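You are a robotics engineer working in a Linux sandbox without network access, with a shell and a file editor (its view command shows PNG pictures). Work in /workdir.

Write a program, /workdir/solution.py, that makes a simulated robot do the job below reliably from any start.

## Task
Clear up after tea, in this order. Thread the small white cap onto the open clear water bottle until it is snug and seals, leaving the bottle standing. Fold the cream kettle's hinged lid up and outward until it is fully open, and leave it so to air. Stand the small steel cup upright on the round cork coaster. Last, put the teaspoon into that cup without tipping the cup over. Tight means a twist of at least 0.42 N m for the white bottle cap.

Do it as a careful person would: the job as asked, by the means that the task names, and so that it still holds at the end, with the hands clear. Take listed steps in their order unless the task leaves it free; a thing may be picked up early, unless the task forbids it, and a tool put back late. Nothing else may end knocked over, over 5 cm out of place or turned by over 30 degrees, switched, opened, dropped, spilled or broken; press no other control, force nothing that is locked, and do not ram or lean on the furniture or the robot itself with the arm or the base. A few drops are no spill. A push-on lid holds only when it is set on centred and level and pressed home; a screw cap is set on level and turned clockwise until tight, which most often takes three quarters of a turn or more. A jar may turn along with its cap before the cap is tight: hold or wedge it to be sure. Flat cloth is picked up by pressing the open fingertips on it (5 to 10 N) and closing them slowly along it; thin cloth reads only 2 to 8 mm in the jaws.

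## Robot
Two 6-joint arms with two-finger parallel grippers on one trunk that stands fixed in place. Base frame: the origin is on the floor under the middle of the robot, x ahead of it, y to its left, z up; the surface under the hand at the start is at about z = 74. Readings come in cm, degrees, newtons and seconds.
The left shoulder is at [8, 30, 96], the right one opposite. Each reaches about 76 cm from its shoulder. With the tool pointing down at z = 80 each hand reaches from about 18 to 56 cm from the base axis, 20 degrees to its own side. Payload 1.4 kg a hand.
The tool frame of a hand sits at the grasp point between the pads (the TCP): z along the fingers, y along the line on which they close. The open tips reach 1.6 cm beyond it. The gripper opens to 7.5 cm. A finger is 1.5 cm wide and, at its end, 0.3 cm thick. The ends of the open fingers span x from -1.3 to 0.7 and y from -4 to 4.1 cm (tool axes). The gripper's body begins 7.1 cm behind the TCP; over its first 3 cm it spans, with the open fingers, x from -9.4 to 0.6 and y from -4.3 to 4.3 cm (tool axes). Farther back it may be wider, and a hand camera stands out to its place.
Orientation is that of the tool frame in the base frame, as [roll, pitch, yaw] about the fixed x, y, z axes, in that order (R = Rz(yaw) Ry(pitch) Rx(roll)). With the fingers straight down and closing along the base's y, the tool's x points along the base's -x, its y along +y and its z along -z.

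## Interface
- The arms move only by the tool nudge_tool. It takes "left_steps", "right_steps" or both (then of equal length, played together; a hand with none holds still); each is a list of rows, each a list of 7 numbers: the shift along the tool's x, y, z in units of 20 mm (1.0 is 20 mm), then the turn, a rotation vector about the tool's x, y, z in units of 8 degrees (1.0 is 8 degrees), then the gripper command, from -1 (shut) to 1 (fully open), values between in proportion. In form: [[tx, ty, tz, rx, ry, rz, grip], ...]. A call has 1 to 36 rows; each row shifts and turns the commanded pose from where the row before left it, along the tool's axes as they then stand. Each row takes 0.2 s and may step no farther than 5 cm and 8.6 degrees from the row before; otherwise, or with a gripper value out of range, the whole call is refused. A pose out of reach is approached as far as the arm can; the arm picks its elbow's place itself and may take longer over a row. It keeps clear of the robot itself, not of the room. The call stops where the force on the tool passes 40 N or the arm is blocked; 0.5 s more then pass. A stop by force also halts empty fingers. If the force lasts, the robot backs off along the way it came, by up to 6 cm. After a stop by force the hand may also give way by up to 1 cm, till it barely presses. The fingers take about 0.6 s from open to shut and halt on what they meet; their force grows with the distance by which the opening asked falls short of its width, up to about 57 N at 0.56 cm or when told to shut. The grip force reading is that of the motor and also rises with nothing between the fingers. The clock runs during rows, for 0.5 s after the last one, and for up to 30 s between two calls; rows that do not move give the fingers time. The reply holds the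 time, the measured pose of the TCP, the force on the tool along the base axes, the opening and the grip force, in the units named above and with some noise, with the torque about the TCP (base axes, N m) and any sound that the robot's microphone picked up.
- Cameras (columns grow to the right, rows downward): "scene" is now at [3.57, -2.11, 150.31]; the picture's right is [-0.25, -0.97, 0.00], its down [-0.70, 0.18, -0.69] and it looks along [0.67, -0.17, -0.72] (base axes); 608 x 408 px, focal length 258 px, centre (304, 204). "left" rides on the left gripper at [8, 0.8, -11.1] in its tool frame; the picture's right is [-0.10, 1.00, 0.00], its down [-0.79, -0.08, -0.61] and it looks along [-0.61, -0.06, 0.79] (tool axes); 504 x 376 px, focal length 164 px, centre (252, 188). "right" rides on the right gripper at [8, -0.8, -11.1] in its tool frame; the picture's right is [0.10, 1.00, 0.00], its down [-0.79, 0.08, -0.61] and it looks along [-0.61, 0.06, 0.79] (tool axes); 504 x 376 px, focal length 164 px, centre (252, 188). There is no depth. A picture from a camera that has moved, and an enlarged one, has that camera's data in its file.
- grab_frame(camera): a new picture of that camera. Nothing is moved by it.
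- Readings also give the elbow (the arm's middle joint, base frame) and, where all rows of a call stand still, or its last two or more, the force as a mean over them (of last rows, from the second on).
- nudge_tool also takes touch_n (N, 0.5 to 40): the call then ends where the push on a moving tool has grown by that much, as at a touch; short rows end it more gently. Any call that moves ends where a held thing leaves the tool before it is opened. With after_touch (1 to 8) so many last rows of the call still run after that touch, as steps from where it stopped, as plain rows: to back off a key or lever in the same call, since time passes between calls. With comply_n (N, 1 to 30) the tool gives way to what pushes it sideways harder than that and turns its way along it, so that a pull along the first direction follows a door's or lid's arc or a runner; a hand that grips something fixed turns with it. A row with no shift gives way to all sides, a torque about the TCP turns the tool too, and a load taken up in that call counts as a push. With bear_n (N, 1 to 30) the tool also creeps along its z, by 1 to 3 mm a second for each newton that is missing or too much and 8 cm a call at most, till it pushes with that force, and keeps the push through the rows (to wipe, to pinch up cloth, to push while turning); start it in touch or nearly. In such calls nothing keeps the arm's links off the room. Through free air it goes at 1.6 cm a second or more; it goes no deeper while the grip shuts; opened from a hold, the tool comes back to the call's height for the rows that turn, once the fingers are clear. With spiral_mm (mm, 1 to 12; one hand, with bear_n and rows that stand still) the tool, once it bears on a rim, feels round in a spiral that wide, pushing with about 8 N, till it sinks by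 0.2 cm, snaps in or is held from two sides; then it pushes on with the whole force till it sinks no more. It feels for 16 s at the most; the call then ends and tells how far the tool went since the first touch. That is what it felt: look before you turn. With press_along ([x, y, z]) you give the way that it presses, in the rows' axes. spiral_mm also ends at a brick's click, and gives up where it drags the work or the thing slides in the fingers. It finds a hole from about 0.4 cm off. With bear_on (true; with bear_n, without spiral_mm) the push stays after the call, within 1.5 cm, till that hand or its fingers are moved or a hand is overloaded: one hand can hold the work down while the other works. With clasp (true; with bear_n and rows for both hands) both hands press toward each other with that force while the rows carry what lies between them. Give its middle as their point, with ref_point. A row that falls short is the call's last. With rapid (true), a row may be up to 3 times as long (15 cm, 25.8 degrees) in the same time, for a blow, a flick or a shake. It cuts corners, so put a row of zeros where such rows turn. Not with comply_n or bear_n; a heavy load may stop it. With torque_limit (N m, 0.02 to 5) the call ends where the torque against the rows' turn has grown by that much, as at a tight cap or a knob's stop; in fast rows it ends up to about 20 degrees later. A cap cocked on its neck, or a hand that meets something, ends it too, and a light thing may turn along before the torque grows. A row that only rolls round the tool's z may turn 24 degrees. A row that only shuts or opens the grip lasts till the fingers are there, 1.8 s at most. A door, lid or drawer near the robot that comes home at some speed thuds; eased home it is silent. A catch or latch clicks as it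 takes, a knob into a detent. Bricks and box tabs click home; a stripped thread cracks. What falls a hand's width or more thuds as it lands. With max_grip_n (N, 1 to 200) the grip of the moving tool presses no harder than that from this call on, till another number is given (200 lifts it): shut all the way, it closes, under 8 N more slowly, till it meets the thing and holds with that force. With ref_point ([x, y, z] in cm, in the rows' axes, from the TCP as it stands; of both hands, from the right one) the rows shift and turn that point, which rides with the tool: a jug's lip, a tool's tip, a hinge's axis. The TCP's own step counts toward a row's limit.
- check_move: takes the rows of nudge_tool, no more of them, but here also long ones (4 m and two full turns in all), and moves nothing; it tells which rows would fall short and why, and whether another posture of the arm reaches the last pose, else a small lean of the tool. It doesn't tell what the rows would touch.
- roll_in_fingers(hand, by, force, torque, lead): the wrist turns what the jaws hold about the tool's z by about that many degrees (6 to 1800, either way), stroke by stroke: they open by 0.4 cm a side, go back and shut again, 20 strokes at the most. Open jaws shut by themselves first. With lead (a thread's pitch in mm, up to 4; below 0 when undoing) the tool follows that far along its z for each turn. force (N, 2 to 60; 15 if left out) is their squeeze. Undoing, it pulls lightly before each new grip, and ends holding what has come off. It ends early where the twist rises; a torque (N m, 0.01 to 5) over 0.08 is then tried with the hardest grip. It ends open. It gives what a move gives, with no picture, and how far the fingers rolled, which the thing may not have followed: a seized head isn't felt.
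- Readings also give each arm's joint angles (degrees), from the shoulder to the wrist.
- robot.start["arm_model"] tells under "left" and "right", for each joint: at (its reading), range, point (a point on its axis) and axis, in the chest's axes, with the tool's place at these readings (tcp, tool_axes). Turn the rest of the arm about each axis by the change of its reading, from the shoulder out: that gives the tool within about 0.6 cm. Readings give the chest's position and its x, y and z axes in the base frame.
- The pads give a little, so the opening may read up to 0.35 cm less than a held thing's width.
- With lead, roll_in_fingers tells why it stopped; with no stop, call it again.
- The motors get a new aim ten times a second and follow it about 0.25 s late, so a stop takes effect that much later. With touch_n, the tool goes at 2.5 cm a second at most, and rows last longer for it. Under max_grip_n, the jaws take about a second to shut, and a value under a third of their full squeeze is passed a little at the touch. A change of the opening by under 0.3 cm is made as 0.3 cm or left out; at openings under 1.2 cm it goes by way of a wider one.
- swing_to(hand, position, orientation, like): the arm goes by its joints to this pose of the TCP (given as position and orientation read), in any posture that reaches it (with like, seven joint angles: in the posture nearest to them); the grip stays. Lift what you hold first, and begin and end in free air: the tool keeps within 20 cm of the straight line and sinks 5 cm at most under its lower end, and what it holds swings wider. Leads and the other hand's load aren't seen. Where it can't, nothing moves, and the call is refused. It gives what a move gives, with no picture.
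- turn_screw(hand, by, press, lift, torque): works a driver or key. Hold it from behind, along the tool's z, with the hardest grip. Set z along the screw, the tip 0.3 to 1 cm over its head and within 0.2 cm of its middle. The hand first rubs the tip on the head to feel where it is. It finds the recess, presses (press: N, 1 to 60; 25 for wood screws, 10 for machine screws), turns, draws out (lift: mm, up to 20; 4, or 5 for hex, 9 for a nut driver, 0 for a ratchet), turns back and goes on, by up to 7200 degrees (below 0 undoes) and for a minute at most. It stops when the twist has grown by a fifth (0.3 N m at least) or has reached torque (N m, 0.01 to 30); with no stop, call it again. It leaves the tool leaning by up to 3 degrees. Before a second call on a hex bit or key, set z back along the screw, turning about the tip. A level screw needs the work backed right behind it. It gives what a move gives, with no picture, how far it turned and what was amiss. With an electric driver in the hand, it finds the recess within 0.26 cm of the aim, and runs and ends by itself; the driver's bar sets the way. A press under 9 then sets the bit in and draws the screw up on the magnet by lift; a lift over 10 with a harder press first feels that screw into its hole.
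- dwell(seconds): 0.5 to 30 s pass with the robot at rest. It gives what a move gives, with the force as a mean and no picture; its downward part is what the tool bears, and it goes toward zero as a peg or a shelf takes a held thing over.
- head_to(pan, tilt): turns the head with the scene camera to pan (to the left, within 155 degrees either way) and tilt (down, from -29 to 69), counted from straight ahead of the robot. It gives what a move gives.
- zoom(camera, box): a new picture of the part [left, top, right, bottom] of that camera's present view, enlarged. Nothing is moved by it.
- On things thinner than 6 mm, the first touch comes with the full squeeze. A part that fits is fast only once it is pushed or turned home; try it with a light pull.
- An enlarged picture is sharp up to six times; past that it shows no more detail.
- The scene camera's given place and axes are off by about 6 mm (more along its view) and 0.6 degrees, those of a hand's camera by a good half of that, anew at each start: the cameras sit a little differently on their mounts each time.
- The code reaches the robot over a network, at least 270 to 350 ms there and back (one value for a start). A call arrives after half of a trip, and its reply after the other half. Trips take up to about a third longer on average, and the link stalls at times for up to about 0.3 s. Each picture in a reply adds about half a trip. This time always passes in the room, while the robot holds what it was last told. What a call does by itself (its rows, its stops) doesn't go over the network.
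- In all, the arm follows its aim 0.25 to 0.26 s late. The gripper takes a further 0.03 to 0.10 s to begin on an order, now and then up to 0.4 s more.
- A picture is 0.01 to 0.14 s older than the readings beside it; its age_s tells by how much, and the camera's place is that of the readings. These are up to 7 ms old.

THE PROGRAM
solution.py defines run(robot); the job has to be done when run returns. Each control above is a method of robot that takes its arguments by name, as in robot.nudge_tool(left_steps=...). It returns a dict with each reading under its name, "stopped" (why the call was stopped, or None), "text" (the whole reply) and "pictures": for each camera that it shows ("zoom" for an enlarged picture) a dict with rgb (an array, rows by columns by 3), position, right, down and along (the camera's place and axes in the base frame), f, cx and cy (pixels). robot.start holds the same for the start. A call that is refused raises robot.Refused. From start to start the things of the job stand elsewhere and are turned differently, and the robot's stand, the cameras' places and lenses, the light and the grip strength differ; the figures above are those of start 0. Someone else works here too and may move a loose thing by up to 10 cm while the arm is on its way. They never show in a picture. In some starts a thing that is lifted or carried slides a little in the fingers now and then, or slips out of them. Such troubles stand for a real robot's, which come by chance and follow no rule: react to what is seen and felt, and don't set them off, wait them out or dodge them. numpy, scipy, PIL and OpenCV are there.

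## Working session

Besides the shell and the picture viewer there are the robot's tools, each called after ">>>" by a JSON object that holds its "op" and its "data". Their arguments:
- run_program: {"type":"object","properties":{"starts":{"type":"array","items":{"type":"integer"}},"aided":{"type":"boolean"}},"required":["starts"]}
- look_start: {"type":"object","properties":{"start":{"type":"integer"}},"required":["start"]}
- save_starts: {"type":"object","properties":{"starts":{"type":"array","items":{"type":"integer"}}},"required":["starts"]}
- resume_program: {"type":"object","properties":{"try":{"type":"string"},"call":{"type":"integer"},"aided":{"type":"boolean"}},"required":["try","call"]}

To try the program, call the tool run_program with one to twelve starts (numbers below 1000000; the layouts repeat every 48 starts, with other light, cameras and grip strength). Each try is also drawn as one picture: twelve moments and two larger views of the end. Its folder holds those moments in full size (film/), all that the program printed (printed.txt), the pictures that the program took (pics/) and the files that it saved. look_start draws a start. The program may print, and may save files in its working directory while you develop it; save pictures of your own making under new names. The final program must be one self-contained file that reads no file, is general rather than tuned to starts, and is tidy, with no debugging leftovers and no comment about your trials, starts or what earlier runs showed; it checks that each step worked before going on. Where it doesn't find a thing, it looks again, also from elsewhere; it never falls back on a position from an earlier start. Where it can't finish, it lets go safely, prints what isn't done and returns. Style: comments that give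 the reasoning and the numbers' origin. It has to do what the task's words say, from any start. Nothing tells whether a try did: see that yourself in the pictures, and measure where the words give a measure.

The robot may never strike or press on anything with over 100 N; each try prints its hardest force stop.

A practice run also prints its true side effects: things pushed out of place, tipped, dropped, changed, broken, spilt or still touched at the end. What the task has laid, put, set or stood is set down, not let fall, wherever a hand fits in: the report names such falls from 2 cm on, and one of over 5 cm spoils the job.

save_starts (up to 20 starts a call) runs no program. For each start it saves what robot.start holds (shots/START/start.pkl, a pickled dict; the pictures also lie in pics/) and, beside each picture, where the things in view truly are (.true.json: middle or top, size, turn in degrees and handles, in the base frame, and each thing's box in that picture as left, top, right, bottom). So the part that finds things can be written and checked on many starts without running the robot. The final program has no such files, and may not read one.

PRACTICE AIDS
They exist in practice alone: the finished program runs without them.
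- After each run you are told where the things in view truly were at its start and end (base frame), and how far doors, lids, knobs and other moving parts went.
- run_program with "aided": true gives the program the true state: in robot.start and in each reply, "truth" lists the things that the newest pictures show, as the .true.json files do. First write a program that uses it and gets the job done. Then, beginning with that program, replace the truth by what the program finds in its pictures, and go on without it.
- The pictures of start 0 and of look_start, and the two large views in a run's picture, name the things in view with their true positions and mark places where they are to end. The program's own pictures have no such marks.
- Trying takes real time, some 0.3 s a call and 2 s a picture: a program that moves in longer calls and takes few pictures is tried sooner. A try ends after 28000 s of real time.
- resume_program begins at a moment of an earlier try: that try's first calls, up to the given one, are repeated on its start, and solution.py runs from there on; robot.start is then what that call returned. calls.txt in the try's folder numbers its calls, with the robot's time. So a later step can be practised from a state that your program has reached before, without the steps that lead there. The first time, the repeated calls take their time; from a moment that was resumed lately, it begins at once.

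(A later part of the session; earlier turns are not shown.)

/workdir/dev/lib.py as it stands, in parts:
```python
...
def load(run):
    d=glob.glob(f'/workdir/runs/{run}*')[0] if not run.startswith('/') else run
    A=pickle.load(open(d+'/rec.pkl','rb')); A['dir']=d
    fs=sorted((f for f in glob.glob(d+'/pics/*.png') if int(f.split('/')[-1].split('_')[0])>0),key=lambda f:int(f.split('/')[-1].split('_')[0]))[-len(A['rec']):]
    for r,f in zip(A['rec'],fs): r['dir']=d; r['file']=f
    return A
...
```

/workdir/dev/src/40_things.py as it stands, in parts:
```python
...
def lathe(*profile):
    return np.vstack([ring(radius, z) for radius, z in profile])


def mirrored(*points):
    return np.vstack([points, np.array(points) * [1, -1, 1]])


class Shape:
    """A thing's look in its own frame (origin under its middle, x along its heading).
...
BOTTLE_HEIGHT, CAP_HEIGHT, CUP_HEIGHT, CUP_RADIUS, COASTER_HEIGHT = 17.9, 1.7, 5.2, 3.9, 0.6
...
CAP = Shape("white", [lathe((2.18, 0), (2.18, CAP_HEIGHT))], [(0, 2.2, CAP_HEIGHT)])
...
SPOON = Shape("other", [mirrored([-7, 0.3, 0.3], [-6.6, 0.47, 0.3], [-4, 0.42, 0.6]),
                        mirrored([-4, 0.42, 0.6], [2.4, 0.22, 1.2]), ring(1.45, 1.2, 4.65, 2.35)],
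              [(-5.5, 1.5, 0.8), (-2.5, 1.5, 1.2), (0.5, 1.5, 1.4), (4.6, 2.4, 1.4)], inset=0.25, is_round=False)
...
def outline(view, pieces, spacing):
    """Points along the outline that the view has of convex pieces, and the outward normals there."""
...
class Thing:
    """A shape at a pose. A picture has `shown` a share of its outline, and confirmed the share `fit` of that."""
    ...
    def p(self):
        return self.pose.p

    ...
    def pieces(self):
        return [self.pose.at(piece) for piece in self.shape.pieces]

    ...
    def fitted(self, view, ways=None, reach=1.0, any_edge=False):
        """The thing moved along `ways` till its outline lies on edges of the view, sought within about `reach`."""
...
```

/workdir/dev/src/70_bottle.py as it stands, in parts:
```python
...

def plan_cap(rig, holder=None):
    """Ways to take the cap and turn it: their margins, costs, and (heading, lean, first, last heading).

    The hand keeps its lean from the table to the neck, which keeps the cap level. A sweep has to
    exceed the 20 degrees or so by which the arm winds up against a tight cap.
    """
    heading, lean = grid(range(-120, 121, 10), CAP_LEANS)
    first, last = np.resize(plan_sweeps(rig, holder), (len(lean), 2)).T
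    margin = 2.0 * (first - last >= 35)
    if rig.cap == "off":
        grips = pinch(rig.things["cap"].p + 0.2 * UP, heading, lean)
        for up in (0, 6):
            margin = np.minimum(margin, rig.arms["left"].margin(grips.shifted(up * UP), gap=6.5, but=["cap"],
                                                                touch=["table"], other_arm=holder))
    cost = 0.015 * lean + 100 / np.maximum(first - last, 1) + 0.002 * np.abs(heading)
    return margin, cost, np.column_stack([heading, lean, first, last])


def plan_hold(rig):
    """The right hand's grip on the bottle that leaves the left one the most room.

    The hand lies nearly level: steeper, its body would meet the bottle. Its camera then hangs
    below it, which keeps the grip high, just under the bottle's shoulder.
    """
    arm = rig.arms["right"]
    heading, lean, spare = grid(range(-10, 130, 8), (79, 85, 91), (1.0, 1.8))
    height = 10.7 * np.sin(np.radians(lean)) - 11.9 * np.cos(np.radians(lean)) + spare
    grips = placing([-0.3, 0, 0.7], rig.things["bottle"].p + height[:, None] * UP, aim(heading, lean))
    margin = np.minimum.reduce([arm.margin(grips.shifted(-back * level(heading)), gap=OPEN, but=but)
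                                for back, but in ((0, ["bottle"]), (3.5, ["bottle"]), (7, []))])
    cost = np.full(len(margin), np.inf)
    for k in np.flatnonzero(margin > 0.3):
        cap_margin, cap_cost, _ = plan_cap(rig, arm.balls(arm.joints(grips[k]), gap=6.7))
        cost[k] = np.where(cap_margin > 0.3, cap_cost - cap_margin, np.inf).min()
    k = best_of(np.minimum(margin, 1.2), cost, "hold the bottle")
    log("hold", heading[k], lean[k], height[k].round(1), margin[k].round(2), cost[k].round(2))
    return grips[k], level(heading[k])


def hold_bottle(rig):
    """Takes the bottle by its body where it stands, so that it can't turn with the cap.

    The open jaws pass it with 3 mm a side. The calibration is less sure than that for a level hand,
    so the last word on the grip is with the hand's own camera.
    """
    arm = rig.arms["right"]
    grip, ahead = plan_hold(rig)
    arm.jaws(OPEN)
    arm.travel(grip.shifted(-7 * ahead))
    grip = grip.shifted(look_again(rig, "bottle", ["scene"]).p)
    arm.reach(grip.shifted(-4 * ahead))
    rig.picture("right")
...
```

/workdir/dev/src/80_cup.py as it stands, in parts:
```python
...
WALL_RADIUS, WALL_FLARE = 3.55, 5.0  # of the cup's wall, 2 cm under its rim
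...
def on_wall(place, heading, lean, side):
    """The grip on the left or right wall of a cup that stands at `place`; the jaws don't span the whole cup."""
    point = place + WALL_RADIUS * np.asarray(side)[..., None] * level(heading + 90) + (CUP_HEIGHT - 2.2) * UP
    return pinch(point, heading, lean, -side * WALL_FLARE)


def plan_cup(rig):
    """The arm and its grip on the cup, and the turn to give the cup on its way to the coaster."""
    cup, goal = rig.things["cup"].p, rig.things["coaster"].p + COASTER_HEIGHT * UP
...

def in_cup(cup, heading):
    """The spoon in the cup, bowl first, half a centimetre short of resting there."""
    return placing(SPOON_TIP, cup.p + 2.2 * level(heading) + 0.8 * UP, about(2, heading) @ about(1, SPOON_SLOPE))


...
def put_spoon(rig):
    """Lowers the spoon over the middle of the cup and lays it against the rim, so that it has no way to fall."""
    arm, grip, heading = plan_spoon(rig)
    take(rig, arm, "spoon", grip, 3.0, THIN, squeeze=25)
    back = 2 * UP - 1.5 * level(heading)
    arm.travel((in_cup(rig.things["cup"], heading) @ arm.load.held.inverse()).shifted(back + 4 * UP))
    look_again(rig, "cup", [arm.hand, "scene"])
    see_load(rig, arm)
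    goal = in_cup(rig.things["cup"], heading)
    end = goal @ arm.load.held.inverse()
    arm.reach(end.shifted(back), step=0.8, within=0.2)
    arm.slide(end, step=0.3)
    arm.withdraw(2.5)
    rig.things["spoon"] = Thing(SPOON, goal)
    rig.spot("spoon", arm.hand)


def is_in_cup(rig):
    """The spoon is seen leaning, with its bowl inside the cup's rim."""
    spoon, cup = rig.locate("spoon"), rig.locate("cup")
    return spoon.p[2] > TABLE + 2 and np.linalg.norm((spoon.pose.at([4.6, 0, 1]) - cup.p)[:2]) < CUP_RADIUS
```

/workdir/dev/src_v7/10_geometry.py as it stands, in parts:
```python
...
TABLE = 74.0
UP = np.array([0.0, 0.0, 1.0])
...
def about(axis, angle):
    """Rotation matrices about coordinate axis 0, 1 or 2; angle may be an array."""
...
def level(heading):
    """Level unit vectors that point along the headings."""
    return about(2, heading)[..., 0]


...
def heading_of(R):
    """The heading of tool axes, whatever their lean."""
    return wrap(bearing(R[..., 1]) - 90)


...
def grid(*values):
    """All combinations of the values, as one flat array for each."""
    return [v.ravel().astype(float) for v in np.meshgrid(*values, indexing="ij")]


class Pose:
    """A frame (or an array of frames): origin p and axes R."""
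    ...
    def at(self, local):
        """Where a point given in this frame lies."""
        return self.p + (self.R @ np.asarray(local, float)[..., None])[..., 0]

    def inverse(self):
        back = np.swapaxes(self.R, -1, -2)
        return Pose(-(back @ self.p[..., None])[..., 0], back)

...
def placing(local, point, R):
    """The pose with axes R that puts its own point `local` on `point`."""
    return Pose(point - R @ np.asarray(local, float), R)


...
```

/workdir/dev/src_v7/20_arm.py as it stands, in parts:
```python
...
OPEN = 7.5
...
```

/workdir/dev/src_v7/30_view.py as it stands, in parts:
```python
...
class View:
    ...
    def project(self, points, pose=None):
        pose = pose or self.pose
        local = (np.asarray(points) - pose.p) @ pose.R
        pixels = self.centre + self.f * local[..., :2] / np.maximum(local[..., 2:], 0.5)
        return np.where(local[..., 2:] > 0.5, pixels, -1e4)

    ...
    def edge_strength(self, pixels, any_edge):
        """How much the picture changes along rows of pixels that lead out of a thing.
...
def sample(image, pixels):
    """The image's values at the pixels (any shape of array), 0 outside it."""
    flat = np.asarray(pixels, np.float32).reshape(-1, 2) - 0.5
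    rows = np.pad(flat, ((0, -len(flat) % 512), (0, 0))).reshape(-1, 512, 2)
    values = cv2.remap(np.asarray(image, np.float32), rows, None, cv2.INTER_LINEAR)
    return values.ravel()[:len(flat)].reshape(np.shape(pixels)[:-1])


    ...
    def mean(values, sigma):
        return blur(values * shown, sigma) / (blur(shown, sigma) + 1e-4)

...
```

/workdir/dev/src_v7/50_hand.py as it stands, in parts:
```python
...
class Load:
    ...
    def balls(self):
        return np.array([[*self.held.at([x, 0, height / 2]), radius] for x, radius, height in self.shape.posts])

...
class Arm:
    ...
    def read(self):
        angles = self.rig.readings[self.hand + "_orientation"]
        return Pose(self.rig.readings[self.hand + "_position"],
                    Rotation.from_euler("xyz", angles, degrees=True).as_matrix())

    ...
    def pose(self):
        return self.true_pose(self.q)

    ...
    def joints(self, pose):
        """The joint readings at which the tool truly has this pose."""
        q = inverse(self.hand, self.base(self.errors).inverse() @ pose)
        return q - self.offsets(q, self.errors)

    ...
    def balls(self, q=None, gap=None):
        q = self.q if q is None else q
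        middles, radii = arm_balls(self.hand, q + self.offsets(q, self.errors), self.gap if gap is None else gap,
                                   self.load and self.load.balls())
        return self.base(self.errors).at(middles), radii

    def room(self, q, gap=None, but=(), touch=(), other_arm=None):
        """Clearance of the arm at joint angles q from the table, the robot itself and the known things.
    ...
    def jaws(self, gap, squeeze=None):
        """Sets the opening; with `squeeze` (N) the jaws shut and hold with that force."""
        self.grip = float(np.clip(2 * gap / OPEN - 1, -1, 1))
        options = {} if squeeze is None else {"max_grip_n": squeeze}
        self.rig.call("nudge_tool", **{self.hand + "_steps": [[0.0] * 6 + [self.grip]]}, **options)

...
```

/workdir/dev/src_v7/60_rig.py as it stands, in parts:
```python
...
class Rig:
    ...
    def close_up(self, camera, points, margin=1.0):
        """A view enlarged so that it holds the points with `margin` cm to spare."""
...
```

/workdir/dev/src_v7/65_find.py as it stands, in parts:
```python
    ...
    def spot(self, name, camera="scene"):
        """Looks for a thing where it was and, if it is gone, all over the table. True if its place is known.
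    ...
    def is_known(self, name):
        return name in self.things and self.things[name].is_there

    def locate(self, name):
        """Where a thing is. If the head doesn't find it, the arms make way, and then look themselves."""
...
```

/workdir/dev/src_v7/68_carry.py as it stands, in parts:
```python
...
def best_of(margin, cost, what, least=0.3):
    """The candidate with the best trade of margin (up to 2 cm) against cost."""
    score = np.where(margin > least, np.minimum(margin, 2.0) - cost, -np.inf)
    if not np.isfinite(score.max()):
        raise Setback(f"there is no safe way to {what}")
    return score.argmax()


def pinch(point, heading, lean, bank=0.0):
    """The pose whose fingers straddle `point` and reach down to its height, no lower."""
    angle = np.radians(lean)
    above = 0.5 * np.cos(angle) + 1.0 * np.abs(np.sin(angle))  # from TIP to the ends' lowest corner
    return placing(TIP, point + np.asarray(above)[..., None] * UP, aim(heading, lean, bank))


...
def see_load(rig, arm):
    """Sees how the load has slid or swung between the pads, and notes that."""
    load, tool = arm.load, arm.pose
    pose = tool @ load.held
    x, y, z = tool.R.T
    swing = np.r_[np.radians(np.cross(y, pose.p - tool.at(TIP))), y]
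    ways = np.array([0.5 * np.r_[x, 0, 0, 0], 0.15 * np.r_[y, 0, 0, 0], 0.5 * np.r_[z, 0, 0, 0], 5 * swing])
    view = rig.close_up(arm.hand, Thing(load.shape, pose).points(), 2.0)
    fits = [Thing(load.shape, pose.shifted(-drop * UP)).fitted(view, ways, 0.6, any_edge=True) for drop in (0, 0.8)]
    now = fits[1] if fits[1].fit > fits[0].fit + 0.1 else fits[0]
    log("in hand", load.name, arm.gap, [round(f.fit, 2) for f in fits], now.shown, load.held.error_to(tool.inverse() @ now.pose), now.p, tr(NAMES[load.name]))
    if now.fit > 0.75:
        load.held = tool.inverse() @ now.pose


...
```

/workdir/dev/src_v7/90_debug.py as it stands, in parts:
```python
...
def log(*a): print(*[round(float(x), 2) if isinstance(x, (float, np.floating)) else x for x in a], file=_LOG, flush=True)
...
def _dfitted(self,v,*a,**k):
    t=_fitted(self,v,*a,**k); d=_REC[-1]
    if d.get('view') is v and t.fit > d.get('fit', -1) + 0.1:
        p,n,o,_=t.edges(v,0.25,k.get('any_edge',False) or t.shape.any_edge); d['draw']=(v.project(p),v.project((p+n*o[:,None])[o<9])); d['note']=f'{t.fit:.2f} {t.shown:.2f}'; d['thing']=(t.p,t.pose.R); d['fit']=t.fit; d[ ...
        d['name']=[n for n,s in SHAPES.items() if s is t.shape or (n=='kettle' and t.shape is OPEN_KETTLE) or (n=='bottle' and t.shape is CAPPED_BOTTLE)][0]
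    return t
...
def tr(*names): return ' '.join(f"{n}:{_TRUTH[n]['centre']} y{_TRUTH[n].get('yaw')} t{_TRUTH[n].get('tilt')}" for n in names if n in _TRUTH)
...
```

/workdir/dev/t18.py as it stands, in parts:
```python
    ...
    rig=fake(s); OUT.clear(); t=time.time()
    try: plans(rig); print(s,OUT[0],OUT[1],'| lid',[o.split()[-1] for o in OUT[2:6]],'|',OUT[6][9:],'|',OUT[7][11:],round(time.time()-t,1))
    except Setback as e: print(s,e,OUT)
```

```bash
cd /workdir; cat > dev/ed.py <<'E'
def sub(f,a,b,n=1):
    s=open('/workdir/dev/src/'+f).read(); assert s.count(a)==n,(f,a,s.count(a)); open('/workdir/dev/src/'+f,'w').write(s.replace(a,b))
E
python3 - <<'E'
exec(open('dev/ed.py').read())
# 4
sub('70_bottle.py','''def plan_cap(rig, holder=None):
    """Ways to take the cap and turn it: their margins, costs, and (heading, lean, first, last heading).
''','''def plan_cap(rig, holder):
    """The cost of the best way to take the cap and turn it, and that way: heading, lean, first and last heading.
''')
sub('70_bottle.py','''    return margin, cost, np.column_stack([heading, lean, first, last])
''','''    cost = np.where(margin > 0.3, cost - margin, np.inf)
    return cost.min(), np.column_stack([heading, lean, first, last])[cost.argmin()]
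''')
sub('70_bottle.py','''    """The right hand's grip on the bottle that leaves the left one the most room.
''','''    """The right hand's grip on the bottle that leaves the left one the most room, and the left one's way.
''')
sub('70_bottle.py','''    cost = np.full(len(margin), np.inf)
    for k in np.flatnonzero(margin > 0.3):
        cap_margin, cap_cost, _ = plan_cap(rig, arm.balls(arm.joints(grips[k]), gap=6.7))
        cost[k] = np.where(cap_margin > 0.3, cap_cost - cap_margin, np.inf).min()
    k = best_of(np.minimum(margin, 1.2), cost, "hold the bottle")
    log("hold", heading[k], lean[k], height[k].round(1), margin[k].round(2), cost[k].round(2))
    return grips[k], level(heading[k])


def hold_bottle(rig):''','''    cost, cap_ways = np.full(len(margin), np.inf), {}
    for k in np.flatnonzero(margin > 0.3):
        cost[k], cap_ways[k] = plan_cap(rig, arm.balls(arm.joints(grips[k]), gap=6.7))
    k = best_of(np.minimum(margin, 1.2), cost, "hold the bottle and cap it")
    log("hold", heading[k], lean[k], height[k].round(1), margin[k].round(2), cost[k].round(2), "cap", cap_ways[k])
    return grips[k], cap_ways[k]


def hold_bottle(rig, grip):''')
sub('70_bottle.py','''    arm = rig.arms["right"]
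    grip, ahead = plan_hold(rig)
    arm.jaws(OPEN)''','''    arm, ahead = rig.arms["right"], level(heading_of(grip.R))
    arm.jaws(OPEN)''')
sub('70_bottle.py','''    hold_bottle(rig)
    margin, cost, ways = plan_cap(rig)
    heading, lean, first, last = ways[best_of(margin, cost, "screw the cap on")]
    log("cap", heading, lean, first, last)
''','''    grip, (heading, lean, first, last) = plan_hold(rig)
    hold_bottle(rig, grip)
''')
# 5
sub('68_carry.py','''    ways = np.array([0.5 * np.r_[x, 0, 0, 0], 0.15 * np.r_[y, 0, 0, 0], 0.5 * np.r_[z, 0, 0, 0], 5 * swing])
''','''    swing *= load.shape is not CAP  # its outline hardly shows a swing, and the neck will level it
    ways = np.array([0.5 * np.r_[x, 0, 0, 0], 0.15 * np.r_[y, 0, 0, 0], 0.5 * np.r_[z, 0, 0, 0], 5 * swing])
''')
# 6
sub('80_cup.py','''    """The grip on the left or right wall of a cup that stands at `place`; the jaws don't span the whole cup."""
    point = place + WALL_RADIUS * np.asarray(side)[..., None] * level(heading + 90) + (CUP_HEIGHT - 2.2) * UP
    return pinch(point, heading, lean, -side * WALL_FLARE)
''','''    """The grip on the left or right wall of a cup that stands at `place`; the jaws don't span the whole cup.

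    They reach 2.2 cm down the wall, where the pads' middle is 0.6 cm off that of their ends.
    """
    aside = WALL_RADIUS * np.asarray(side)[..., None] * level(heading + 90)
    return pinch(place + aside - 0.6 * level(heading) + (CUP_HEIGHT - 2.2) * UP, heading, lean, -side * WALL_FLARE)
''')
# 7
sub('80_cup.py','''

def in_cup(cup, heading):''','''# At rest it slopes by 40 degrees, and only its handle shows. The origin is under the middle of the cup.
SPOON_AT_REST = placing([0, 0, 0.7], [-2.95, 0, 4.85], about(1, 40))
LEANING_SPOON = Shape("other", [SPOON_AT_REST.at(SPOON.pieces[0]), SPOON_AT_REST.at(mirrored([-4, 0.42, 0.6], [-0.8, 0.32, 0.9]))],
                      [(-5.0, 1.5, 7.5), (-7.5, 1.5, 9.6)], is_round=False, any_edge=True)


def in_cup(cup, heading):''')
sub('80_cup.py','''    goal = in_cup(rig.things["cup"], heading)
    end = goal @ arm.load.held.inverse()
''','''    end = in_cup(rig.things["cup"], heading) @ arm.load.held.inverse()
''')
sub('80_cup.py','''    rig.things["spoon"] = Thing(SPOON, goal)
    rig.spot("spoon", arm.hand)


def is_in_cup(rig):
    """The spoon is seen leaning, with its bowl inside the cup's rim."""
    spoon, cup = rig.locate("spoon"), rig.locate("cup")
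    return spoon.p[2] > TABLE + 2 and np.linalg.norm((spoon.pose.at([4.6, 0, 1]) - cup.p)[:2]) < CUP_RADIUS
''','''    rig.things["spoon"] = Thing(LEANING_SPOON, Pose(rig.things["cup"].p, about(2, heading)))


def see_handle(view, cup):
    """The spoon's handle that leans out over the cup's rim, at any place and slant; None if there is none."""
    heading, slant = grid(range(0, 360, 3), range(-30, 31, 10))
    poses = Pose(cup.p, about(2, heading)) @ placing([-CUP_RADIUS, 0, 0], [-CUP_RADIUS, 0, 0], about(2, slant))
    guesses, scores = [Thing(LEANING_SPOON, poses[k]) for k in range(len(heading))], []
    for guess in guesses:
        points, normals = outline(view, guess.pieces(), 0.25)
        pixels = view.project(points[:, None] + np.linspace(-0.375, 0.375, 19)[:, None] * normals[:, None])
        scores.append(np.mean(view.edge_strength(pixels, True)[:, 5:14].max(1) * sample(view.seen, pixels[:, 9])))
    handle = guesses[np.argmax(scores)].fitted(view, np.diag([0.3, 0.3, 0.3, 2, 2, 3]), 0.3)
    log("handle", heading[np.argmax(scores)], slant[np.argmax(scores)], max(scores), np.median(scores), handle.fit, handle.shown, tr("teaspoon"))
    # A handle scores 0.32 or more and fits to 0.9; other edges by the cup reach 0.25 and 0.8.
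    return handle if max(scores) > 0.28 and handle.fit > 0.85 else None


def is_in_cup(rig):
    """The spoon's handle is seen leaning out of the cup. If not, the spoon has to be found on the table."""
    cup, spoon = rig.locate("cup"), rig.things.get("spoon")
    if rig.is_known("spoon") and spoon.shape is SPOON and spoon.shown > 0.8:
        return False
    handle = see_handle(rig.close_up("scene", cup.pose.at(lathe((9, 4), (9, 11)))), cup)
    if handle:
        rig.things["spoon"] = handle
    else:
        if spoon and spoon.shape is LEANING_SPOON:
            spoon.fit = 0.0
        rig.locate("spoon")
    return handle is not None
''')
sub('90_debug.py',"or (n=='bottle' and","or (n=='spoon' and t.shape is LEANING_SPOON) or (n=='bottle' and")
E
sed -i 's/    grip,ahead=plan_hold(rig); R=rig.arms\[.right.\]/    grip,w=plan_hold(rig)/; /m,c,w=plan_cap/d; s/OUT\[0\],OUT\[1\],/OUT[0],/; s/OUT\[2:6\]/OUT[1:5]/; s/OUT\[6\]/OUT[5]/; s/OUT\[7\]/OUT[6]/' dev/t18.py; dev/build.sh; python3 dev/t18.py | cut -c1-170
```

```text
1774 solution.py
0 hold 94.0 85.0 11.4 0.9 -0.7 cap [   0.   20.    0. -100.] | lid ['3.3', '0.9', '2.1', '2.4'] | right -60.0 0.0 -1.0 0.0 2.1 | left 180.0 20.0 -180.0 2.3 3.2
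1 hold 22.0 79.0 10.0 1.6 -1.1 cap [ 60.   0.  85. -40.] | lid ['3.3', '0.9', '2.5', '2.4'] | right -30.0 0.0 -1.0 0.0 2.4 | right 180.0 0.0 -90.0 3.1 5.1
2 hold 54.0 91.0 12.7 0.9 -0.3 cap [-30.  40.  20. -75.] | lid ['3.3', '0.9', '1.9', '2.4'] | right -15.0 0.0 -1.0 0.0 2.9 | right 0.0 0.0 120.0 2.6 4.1
3 hold 78.0 85.0 11.4 1.2 -0.8 cap [  50.    5.  -40. -145.] | lid ['3.3', '0.8', '2.2', '2.4'] | right -15.0 0.0 -1.0 0.0 2.9 | right 180.0 0.0 150.0 2.9 3.4
4 hold 38.0 79.0 10.0 1.6 -1.1 cap [-40.   0. 100. -25.] | lid ['3.3', '0.9', '2.5', '2.4'] | right 0.0 0.0 1.0 60.0 2.0 | left 180.0 -5.0 75.0 1.9 4.4
5 hold 30.0 79.0 10.0 1.2 -1.2 cap [  0.   0.  85. -40.] | lid ['3.3', '0.9', '2.5', '2.4'] | right 0.0 0.0 1.0 45.0 2.3 | left 180.0 0.0 90.0 2.5 2.7
6 hold 54.0 91.0 12.7 1.5 -0.9 cap [-10.  20.  35. -90.] | lid ['2.9', '0.7', '2.1', '2.4'] | right -45.0 0.0 -1.0 0.0 2.9 | left 180.0 5.0 90.0 3.2 6.2
7 hold 46.0 91.0 12.7 1.5 -0.9 cap [-30.  15.  30. -95.] | lid ['3.3', '0.9', '2.5', '2.4'] | right 45.0 0.0 1.0 75.0 2.9 | right 180.0 0.0 -120.0 0.8 6.4
8 hold 14.0 91.0 12.7 1.3 0.7 cap [-70.  35. -15. -65.] | lid ['3.3', '0.9', '2.5', '2.4'] | right -30.0 0.0 -1.0 0.0 2.6 | left 180.0 0.0 90.0 2.5 3.0
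9 hold 6.0 79.0 10.0 1.2 -1.0 cap [ 60.   0.  70. -55.] | lid ['3.3', '0.9', '2.5', '2.4'] | right 0.0 0.0 1.0 0.0 2.4 | left 180.0 0.0 90.0 3.0 3.5
10 hold 38.0 91.0 12.7 1.2 0.2 cap [-50.  40.   5. -60.] | lid ['3.3', '0.9', '2.5', '2.4'] | right 0.0 0.0 1.0 75.0 2.9 | left 180.0 0.0 90.0 1.7 4.1
11 hold 22.0 79.0 10.0 1.4 -1.1 cap [-50.   0.  85. -40.] | lid ['3.3', '0.9', '2.5', '2.4'] | right 0.0 0.0 1.0 15.0 2.5 | left 180.0 0.0 90.0 3.1 3.5
12 hold 46.0 91.0 12.7 0.9 0.3 cap [-60.  40.  10. -55.] | lid ['3.3', '0.9', '2.5', '2.4'] | right -75.0 0.0 -1.0 0.0 2.9 | right 180.0 0.0 -105.0 2.8 3.0
13 hold 78.0 91.0 12.7 1.5 -0.9 cap [  0.  20.  35. -85.] | lid ['2.9', '0.7', '2.1', '2.3'] | right -15.0 20.0 -1.0 0.0 2.6 | right 180.0 0.0 -120.0 1.6 5.5
14 hold 22.0 79.0 10.0 1.6 -1.1 cap [ 60.   0.  85. -40.] | lid ['3.3', '0.9', '2.5', '2.4'] | right -30.0 0.0 -1.0 0.0 2.9 | right 0.0 5.0 150.0 2.2 5.4
15 hold 14.0 91.0 12.7 1.5 0.3 cap [-50.  20.  -5. -95.] | lid ['3.3', '0.9', '2.5', '2.4'] | right 15.0 0.0 1.0 0.0 2.8 | right 0.0 0.0 -60.0 2.6 6.8
16 hold 22.0 79.0 10.0 1.6 -1.1 cap [ 60.   0.  85. -40.] | lid ['3.3', '0.9', '2.5', '2.4'] | right -60.0 0.0 -1.0 0.0 2.5 | right 180.0 0.0 -105.0 3.1 5.4
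17 hold 102.0 85.0 11.4 1.0 -1.1 cap [   0.    5.  -15. -140.] | lid ['3.3', '0.9', '2.5', '2.4'] | right -30.0 0.0 -1.0 0.0 2.2 | right 0.0 0.0 120.0 2.6 2.0
18 hold 102.0 91.0 12.7 1.0 1.0 cap [-70.  50.  25. -90.] | lid ['3.3', '0.9', '2.5', '2.4'] | right -30.0 0.0 -1.0 0.0 2.7 | right 180.0 0.0 150.0 3.1 5.7
19 hold 78.0 91.0 12.7 0.9 -0.8 cap [  0.  20.  30. -85.] | lid ['3.3', '0.9', '2.0', '2.4'] | right 0.0 0.0 1.0 75.0 2.9 | right 180.0 0.0 -90.0 1.2 4.9
20 hold 70.0 85.0 11.4 0.9 -0.3 cap [   0.   30.  -20. -100.] | lid ['3.3', '0.7', '2.4', '2.4'] | right -45.0 0.0 -1.0 0.0 2.8 | right 180.0 0.0 135.0 2.0 2.8
21 hold 86.0 91.0 12.7 1.1 -1.0 cap [ 10.  10.  30. -90.] | lid ['3.2', '0.8', '2.2', '1.8'] | right -45.0 0.0 -1.0 0.0 1.9 | right 180.0 0.0 -105.0 2.2 3.9
22 hold 54.0 91.0 12.7 1.2 -0.6 cap [-10.  30.  25. -80.] | lid ['3.3', '0.8', '1.7', '2.4'] | right -15.0 0.0 -1.0 0.0 2.0 | right 180.0 0.0 -105.0 2.7 4.3
23 hold 38.0 91.0 12.7 1.5 0.1 cap [-40.  40.   5. -65.] | lid ['3.3', '0.9', '2.4', '2.4'] | right -45.0 0.0 -1.0 0.0 2.3 | right 0.0 0.0 135.0 2.6 4.3
24 hold 78.0 91.0 12.7 1.5 -0.9 cap [  0.  20.  35. -85.] | lid ['3.3', '0.9', '2.2', '2.4'] | right -45.0 0.0 -1.0 0.0 2.2 | left 180.0 0.0 165.0 3.1 4.7
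25 hold 14.0 91.0 12.7 1.1 0.6 cap [-60.  35. -15. -65.] | lid ['3.3', '0.9', '2.5', '2.4'] | right -60.0 0.0 -1.0 0.0 2.4 | right 180.0 0.0 120.0 2.1 3.0
26 hold 118.0 79.0 10.0 1.5 -1.0 cap [   0.   10.   -5. -120.] | lid ['3.3', '0.9', '2.5', '2.4'] | right 0.0 10.0 -1.0 0.0 2.1 | right 180.0 5.0 -105.0 2.9 2.4
27 hold 6.0 79.0 10.0 1.6 0.4 cap [ 50.   5.  65. -55.] | lid ['3.3', '0.9', '2.5', '2.4'] | right -15.0 0.0 -1.0 0.0 2.7 | left 180.0 0.0 135.0 3.1 4.7
28 hold 110.0 85.0 11.4 1.1 -1.1 cap [   0.    5.  -10. -130.] | lid ['3.3', '0.9', '2.5', '2.4'] | right 0.0 0.0 1.0 45.0 2.9 | right 180.0 15.0 -105.0 2.1 2.2
29 hold 54.0 79.0 10.0 1.3 -1.1 cap [  0.   0. 100. -15.] | lid ['3.3', '0.9', '2.5', '2.4'] | right 60.0 0.0 1.0 30.0 2.9 | right 180.0 -5.0 -75.0 2.3 3.4
30 hold 70.0 91.0 12.7 1.5 -0.4 cap [-60.  40.  35. -75.] | lid ['3.3', '0.9', '2.0', '2.4'] | right 0.0 0.0 -1.0 0.0 2.9 | right 180.0 0.0 -105.0 2.8 4.7
31 hold 78.0 91.0 12.7 1.5 -0.9 cap [  0.  15.  35. -80.] | lid ['3.3', '0.8', '2.5', '2.4'] | right -30.0 0.0 -1.0 0.0 2.6 | right 0.0 0.0 120.0 2.3 4.9
32 hold 54.0 91.0 12.7 0.9 0.2 cap [-50.  40.  15. -50.] | lid ['3.3', '0.9', '2.0', '2.4'] | right -60.0 0.0 -1.0 0.0 2.9 | right 180.0 25.0 -90.0 2.0 4.3
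33 hold 38.0 79.0 10.0 1.3 -1.1 cap [  0.   5.  95. -30.] | lid ['3.3', '0.9', '2.5', '2.4'] | right -60.0 0.0 -1.0 0.0 2.0 | left 180.0 0.0 105.0 2.0 3.2
34 hold 30.0 91.0 12.7 1.5 -0.1 cap [-50.  10.  50. -75.] | lid ['3.3', '0.9', '2.5', '2.4'] | right 0.0 0.0 1.0 45.0 2.4 | left 180.0 0.0 105.0 2.7 5.8
35 hold 110.0 85.0 11.4 0.8 -1.1 cap [   0.    5.  -10. -130.] | lid ['3.3', '0.9', '2.5', '2.4'] | right -15.0 0.0 -1.0 0.0 2.4 | left 180.0 25.0 75.0 1.6 2.1
```

>>> {"op": "run_program", "data": {"starts": [2,8,0,1,6,7], "aided": true}}

```text
start 2: the program ran to its end; ended at 511 s after 315 calls; force stops 0; side effects: none; picture: runs/031_start2/film.png
truly, at the start (base frame, cm): water bottle middle [56.1, 4.3, 82.9], turned -26.0 degrees; kettle lid middle [65.7, -9.9, 93.9], turned to -0.0 degrees (shut 0.0, open 82.0); steel cup middle [52.6, -29.0, 76.6], turned -64.0 degrees; coaster middle [46.6, -14.1, 74.3], turned 19.0 degrees; teaspoon middle [33.0, -13.7, 74.7], turned 62.0 degrees; white bottle cap middle [55.4, 16.0, 74.8], turned -180.0 degrees; kettle switch middle [70.9, -19.7, 76.2], turned to -0.0 degrees (shut 0.0, open 14.0); kettle middle [68.5, -10.0, 83.8], turned 0.0 degrees; battery middle [60.5, -56.0, 74.5], turned 90.0 degrees; wipe pack lid middle [74.5, 36.5, 79.0], turned to -0.0 degrees (shut 0.0, open 150.0); wet wipe pack middle [74.5, 36.5, 76.6], turned 112.0 degrees; battery middle [63.0, -56.0, 74.5], turned -100.0 degrees; used battery box middle [58.0, -65.5, 76.2], turned -180.0 degrees; drying cloth middle [77.9, -42.2, 74.1], its own corners [[88.5, -26.3, 74.2], [62.9, -31.3, 74.5], [67.7, -57.2, 74.1], [93.2, -52.1, 74.3]], 100% lying open
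truly, at the end (base frame, cm): water bottle middle [55.9, 4.4, 82.9], turned -18.0 degrees; kettle lid middle [70.8, -10.3, 99.6], turned to 81.9 degrees (shut 0.0, open 82.0); steel cup middle [46.1, -14.4, 77.2], turned -65.0 degrees; coaster middle [46.6, -14.1, 74.3], turned 19.0 degrees; teaspoon middle [47.1, -17.2, 79.4], turned 104.0 degrees; white bottle cap middle [55.9, 4.4, 91.3], turned 114.0 degrees
truly, parts that move: kettle lid turns from 0 (shut) to 82 (open) degrees: -0 at the start, -0 to 82 on the way, 81.9 at the end; kettle switch turns from 0 (shut) to 14 (open) degrees: -0 at the start, -0 to -0 on the way, 0 at the end; wipe pack lid turns from 0 (shut) to 150 (open) degrees: -0 at the start, -0 to -0 on the way, -0 at the end
All is done.

start 8: the program ran to its end; ended at 544 s after 344 calls; force stops 0; side effects: none; picture: runs/031_start8/film.png
truly, at the start (base frame, cm): water bottle middle [58.5, 13.4, 82.9], turned -94.0 degrees; kettle lid middle [61.3, -1.1, 93.9], turned to -0.0 degrees (shut 0.0, open 82.0); steel cup middle [55.0, -20.7, 76.6], turned -31.0 degrees; coaster middle [44.4, -5.8, 74.3], turned -70.0 degrees; teaspoon middle [34.1, -2.9, 74.7], turned 82.0 degrees; white bottle cap middle [51.0, 24.8, 74.8], turned -180.0 degrees; battery middle [63.0, -51.0, 74.5], turned -100.0 degrees; kettle switch middle [66.5, -10.9, 76.2], turned to -0.0 degrees (shut 0.0, open 14.0); used battery box middle [58.0, -60.5, 76.2], turned -180.0 degrees; wipe pack lid middle [74.5, 41.5, 79.0], turned to -0.0 degrees (shut 0.0, open 150.0); kettle middle [64.1, -1.2, 83.8], turned 0.0 degrees; wet wipe pack middle [74.5, 41.5, 76.6], turned 112.0 degrees; drying cloth middle [77.9, -37.2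, 74.1], its own corners [[88.5, -21.3, 74.2], [62.9, -26.3, 74.5], [67.7, -52.2, 74.1], [93.2, -47.1, 74.3]], 100% lying open
truly, at the end (base frame, cm): water bottle middle [58.7, 13.2, 82.9], turned -89.0 degrees; kettle lid middle [66.5, -1.8, 99.6], turned to 81.8 degrees (shut 0.0, open 82.0); steel cup middle [43.5, -6.2, 77.2], turned -29.0 degrees; coaster middle [44.4, -5.8, 74.3], turned -70.0 degrees; teaspoon middle [43.3, -9.0, 79.4], turned 89.0 degrees; white bottle cap middle [58.7, 13.2, 91.3], turned 134.0 degrees; battery middle [60.5, -51.0, 74.5], turned 90.0 degrees; used battery box middle [58.0, -60.5, 76.2], turned -180.0 degrees; battery middle [63.0, -51.0, 74.5], turned -100.0 degrees
truly, parts that move: kettle lid turns from 0 (shut) to 82 (open) degrees: -0 at the start, -0 to 82 on the way, 81.8 at the end; kettle switch turns from 0 (shut) to 14 (open) degrees: -0 at the start, -0 to -0 on the way, 0 at the end; wipe pack lid turns from 0 (shut) to 150 (open) degrees: -0 at the start, -0 to -0 on the way, -0 at the end
All is done.

start 0: the program ran to its end; ended at 585 s after 384 calls; force stops 0; side effects: none; picture: runs/031_start0/film.png
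truly, at the start (base frame, cm): water bottle middle [45.2, 2.3, 82.9], turned 82.0 degrees; kettle lid middle [65.2, -9.9, 93.9], turned to -0.0 degrees (shut 0.0, open 82.0); steel cup middle [46.9, -33.3, 76.6], turned 36.0 degrees; coaster middle [47.6, -8.7, 74.3], turned 169.0 degrees; teaspoon middle [36.5, -13.0, 74.7], turned 81.0 degrees; white bottle cap middle [54.9, 16.0, 74.8], turned -180.0 degrees; wipe pack lid middle [69.5, 36.5, 79.0], turned to -0.0 degrees (shut 0.0, open 150.0); wet wipe pack middle [69.5, 36.5, 76.6], turned 112.0 degrees; battery middle [55.5, -56.0, 74.5], turned 90.0 degrees; battery middle [58.0, -56.0, 74.5], turned -100.0 degrees; kettle switch middle [70.4, -19.7, 76.2], turned to -0.0 degrees (shut 0.0, open 14.0); kettle middle [68.0, -10.0, 83.8], turned 0.0 degrees; drying cloth middle [72.9, -42.2, 74.1], its own corners [[83.5, -26.3, 74.2], [57.9, -31.3, 74.5], [62.7, -57.2, 74.1], [88.2, -52.1, 74.3]], 100% lying open; used battery box middle [53.0, -65.5, 76.2], turned -180.0 degrees
truly, at the end (base frame, cm): water bottle middle [44.9, 2.7, 82.9], turned 82.0 degrees; kettle lid middle [70.2, -10.5, 99.6], turned to 81.8 degrees (shut 0.0, open 82.0); steel cup middle [47.6, -8.8, 77.2], turned 35.0 degrees; coaster middle [47.6, -8.7, 74.3], turned 169.0 degrees; teaspoon middle [50.5, -9.4, 79.5], turned 158.0 degrees; white bottle cap middle [44.9, 2.7, 91.3], turned 86.0 degrees; battery middle [55.5, -56.0, 74.5], turned 90.0 degrees; battery middle [58.0, -56.0, 74.5], turned -100.0 degrees; used battery box middle [53.0, -65.5, 76.2], turned -180.0 degrees
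truly, parts that move: kettle lid turns from 0 (shut) to 82 (open) degrees: -0 at the start, -0 to 82 on the way, 81.8 at the end; wipe pack lid turns from 0 (shut) to 150 (open) degrees: -0 at the start, -0 to -0 on the way, -0 at the end; kettle switch turns from 0 (shut) to 14 (open) degrees: -0 at the start, -0 to -0 on the way, 0 at the end
Setback: the spoon slipped out of the fingers.
Setback: there is no safe way to take the spoon to the cup.
Setback: there is no safe way to take the spoon to the cup.
Setback: there is no safe way to take the spoon to the cup.
Setback: the spoon slipped out of the fingers.
All is done.

start 1: the program ran to its end; ended at 489 s after 306 calls; force stops 0; side effects: none; picture: runs/031_start1/film.png
truly, at the start (base frame, cm): water bottle middle [44.0, 25.1, 82.9], turned -85.0 degrees; kettle lid middle [64.3, 0.1, 93.9], turned to -0.0 degrees (shut 0.0, open 82.0); steel cup middle [52.7, -17.5, 76.6], turned -128.0 degrees; coaster middle [44.1, 5.0, 74.3], turned -13.0 degrees; teaspoon middle [29.6, -0.5, 74.7], turned -108.0 degrees; battery middle [55.5, -46.0, 74.5], turned 90.0 degrees; white bottle cap middle [54.0, 26.0, 74.8], turned -180.0 degrees; battery middle [58.0, -46.0, 74.5], turned -100.0 degrees; used battery box middle [53.0, -55.5, 76.2], turned -180.0 degrees; drying cloth middle [72.9, -32.2, 74.1], its own corners [[83.5, -16.3, 74.2], [57.9, -21.3, 74.5], [62.7, -47.2, 74.1], [88.2, -42.1, 74.3]], 100% lying open; kettle switch middle [69.5, -9.7, 76.2], turned to -0.0 degrees (shut 0.0, open 14.0); kettle middle [67.1, 0.0, 83.8], turned 0.0 degrees; wipe pack lid middle [69.5, 46.5, 79.0], turned to -0.0 degrees (shut 0.0, open 150.0); wet wipe pack middle [69.5,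 46.5, 76.6], turned 112.0 degrees
truly, at the end (base frame, cm): water bottle middle [43.8, 24.9, 82.9], turned -79.0 degrees; kettle lid middle [69.6, 0.3, 99.6], turned to 82.0 degrees (shut 0.0, open 82.0); steel cup middle [43.7, 5.0, 77.2], turned -126.0 degrees; coaster middle [44.1, 5.0, 74.3], turned -13.0 degrees; teaspoon middle [44.0, 7.9, 79.4], turned -92.0 degrees; white bottle cap middle [43.8, 24.9, 91.3], turned -130.0 degrees; battery middle [55.5, -46.0, 74.5], turned 90.0 degrees; used battery box middle [53.0, -55.5, 76.2], turned -180.0 degrees; battery middle [58.0, -46.0, 74.5], turned -100.0 degrees
truly, parts that move: kettle lid turns from 0 (shut) to 82 (open) degrees: -0 at the start, -0 to 82 on the way, 82 at the end; kettle switch turns from 0 (shut) to 14 (open) degrees: -0 at the start, -0 to -0 on the way, 0 at the end; wipe pack lid turns from 0 (shut) to 150 (open) degrees: -0 at the start, -0 to -0 on the way, -0 at the end
All is done.

start 6: the program ran to its end; ended at 530 s after 313 calls; force stops 0; side effects: none; picture: runs/031_start6/film.png
truly, at the start (base frame, cm): water bottle middle [50.4, 15.0, 82.9], turned 48.0 degrees; kettle lid middle [72.0, -4.9, 93.9], turned to -0.0 degrees (shut 0.0, open 82.0); steel cup middle [46.6, -22.5, 76.6], turned -147.0 degrees; coaster middle [52.2, -4.0, 74.3], turned -121.0 degrees; teaspoon middle [33.8, -10.0, 74.7], turned 67.0 degrees; white bottle cap middle [61.7, 21.0, 74.8], turned -180.0 degrees; used battery box middle [63.0, -60.5, 76.2], turned -180.0 degrees; kettle switch middle [77.2, -14.7, 76.2], turned to -0.0 degrees (shut 0.0, open 14.0); wipe pack lid middle [79.5, 41.5, 79.0], turned to -0.0 degrees (shut 0.0, open 150.0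); kettle middle [74.8, -5.0, 83.8], turned 0.0 degrees; wet wipe pack middle [79.5, 41.5, 76.6], turned 112.0 degrees
truly, at the end (base frame, cm): water bottle middle [50.7, 15.1, 82.9], turned 49.0 degrees; kettle lid middle [77.1, -5.6, 99.6], turned to 81.7 degrees (shut 0.0, open 82.0); steel cup middle [52.0, -4.2, 77.2], turned -150.0 degrees; coaster middle [52.2, -4.0, 74.3], turned -121.0 degrees; teaspoon middle [54.0, -6.2, 79.4], turned 135.0 degrees; white bottle cap middle [50.7, 15.1, 91.3], turned 125.0 degrees
truly, parts that move: kettle lid turns from 0 (shut) to 82 (open) degrees: -0 at the start, -0 to 82 on the way, 81.7 at the end; kettle switch turns from 0 (shut) to 14 (open) degrees: -0 at the start, -0 to -0 on the way, 0 at the end; wipe pack lid turns from 0 (shut) to 150 (open) degrees: -0 at the start, -0 to -0 on the way, -0 at the end
All is done.

start 7: the program ran to its end; ended at 758 s after 541 calls; force stops 0; side effects: none; picture: runs/031_start7/film.png
truly, at the start (base frame, cm): water bottle middle [47.9, 19.0, 82.9], turned 147.0 degrees; kettle lid middle [69.5, -4.9, 93.9], turned to -0.0 degrees (shut 0.0, open 82.0); steel cup middle [57.3, -26.0, 76.6], turned 154.0 degrees; coaster middle [54.8, -2.4, 74.3], turned 3.0 degrees; teaspoon middle [30.5, -10.5, 74.7], turned -151.0 degrees; white bottle cap middle [59.2, 21.0, 74.8], turned -180.0 degrees; battery middle [60.5, -51.0, 74.5], turned 90.0 degrees; used battery box middle [58.0, -60.5, 76.2], turned -180.0 degrees; wipe pack lid middle [74.5, 41.5, 79.0], turned to -0.0 degrees (shut 0.0, open 150.0); wet wipe pack middle [74.5, 41.5, 76.6], turned 112.0 degrees; kettle switch middle [74.7, -14.7, 76.2], turned to -0.0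 degrees (shut 0.0, open 14.0); kettle middle [72.3, -5.0, 83.8], turned 0.0 degrees; drying cloth middle [77.9, -37.2, 74.1], its own corners [[88.5, -21.3, 74.2], [62.9, -26.3, 74.5], [67.7, -52.2, 74.1], [93.2, -47.1, 74.3]], 100% lying open
truly, at the end (base frame, cm): water bottle middle [48.4, 19.2, 82.9], turned 157.0 degrees; kettle lid middle [74.4, -4.8, 99.6], turned to 81.8 degrees (shut 0.0, open 82.0); steel cup middle [54.7, -3.1, 77.2], turned -130.0 degrees; coaster middle [54.8, -2.4, 74.3], turned 3.0 degrees; teaspoon middle [55.2, -0.2, 79.5], turned -91.0 degrees; white bottle cap middle [48.4, 19.2, 91.3], turned 132.0 degrees; battery middle [60.5, -51.0, 74.5], turned 90.0 degrees; used battery box middle [58.0, -60.5, 76.2], turned -180.0 degrees; battery middle [63.0, -51.0, 74.5], turned -100.0 degrees
truly, parts that move: kettle lid turns from 0 (shut) to 82 (open) degrees: -0 at the start, -0 to 82 on the way, 81.8 at the end; wipe pack lid turns from 0 (shut) to 150 (open) degrees: -0 at the start, -0 to -0 on the way, -0 at the end; kettle switch turns from 0 (shut) to 14 (open) degrees: -0 at the start, -0 to -0 on the way, 0 at the end
Setback: the cap doesn't go over the neck.
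Setback: the spoon isn't where it was.
Setback: there is no safe way to take the spoon to the cup.
Setback: there is no safe way to take the spoon to the cup.
Setback: there is no safe way to take the spoon to the cup.
Setback: there is no safe way to take the spoon to the cup.
Setback: there is no safe way to take the spoon to the cup.
Setback: there is no safe way to take the spoon to the cup.
Setback: there is no safe way to take the spoon to the cup.
Setback: there is no safe way to take the spoon to the cup.
Setback: there is no safe way to take the spoon to the cup.
Not done: put the spoon into the cup.
```

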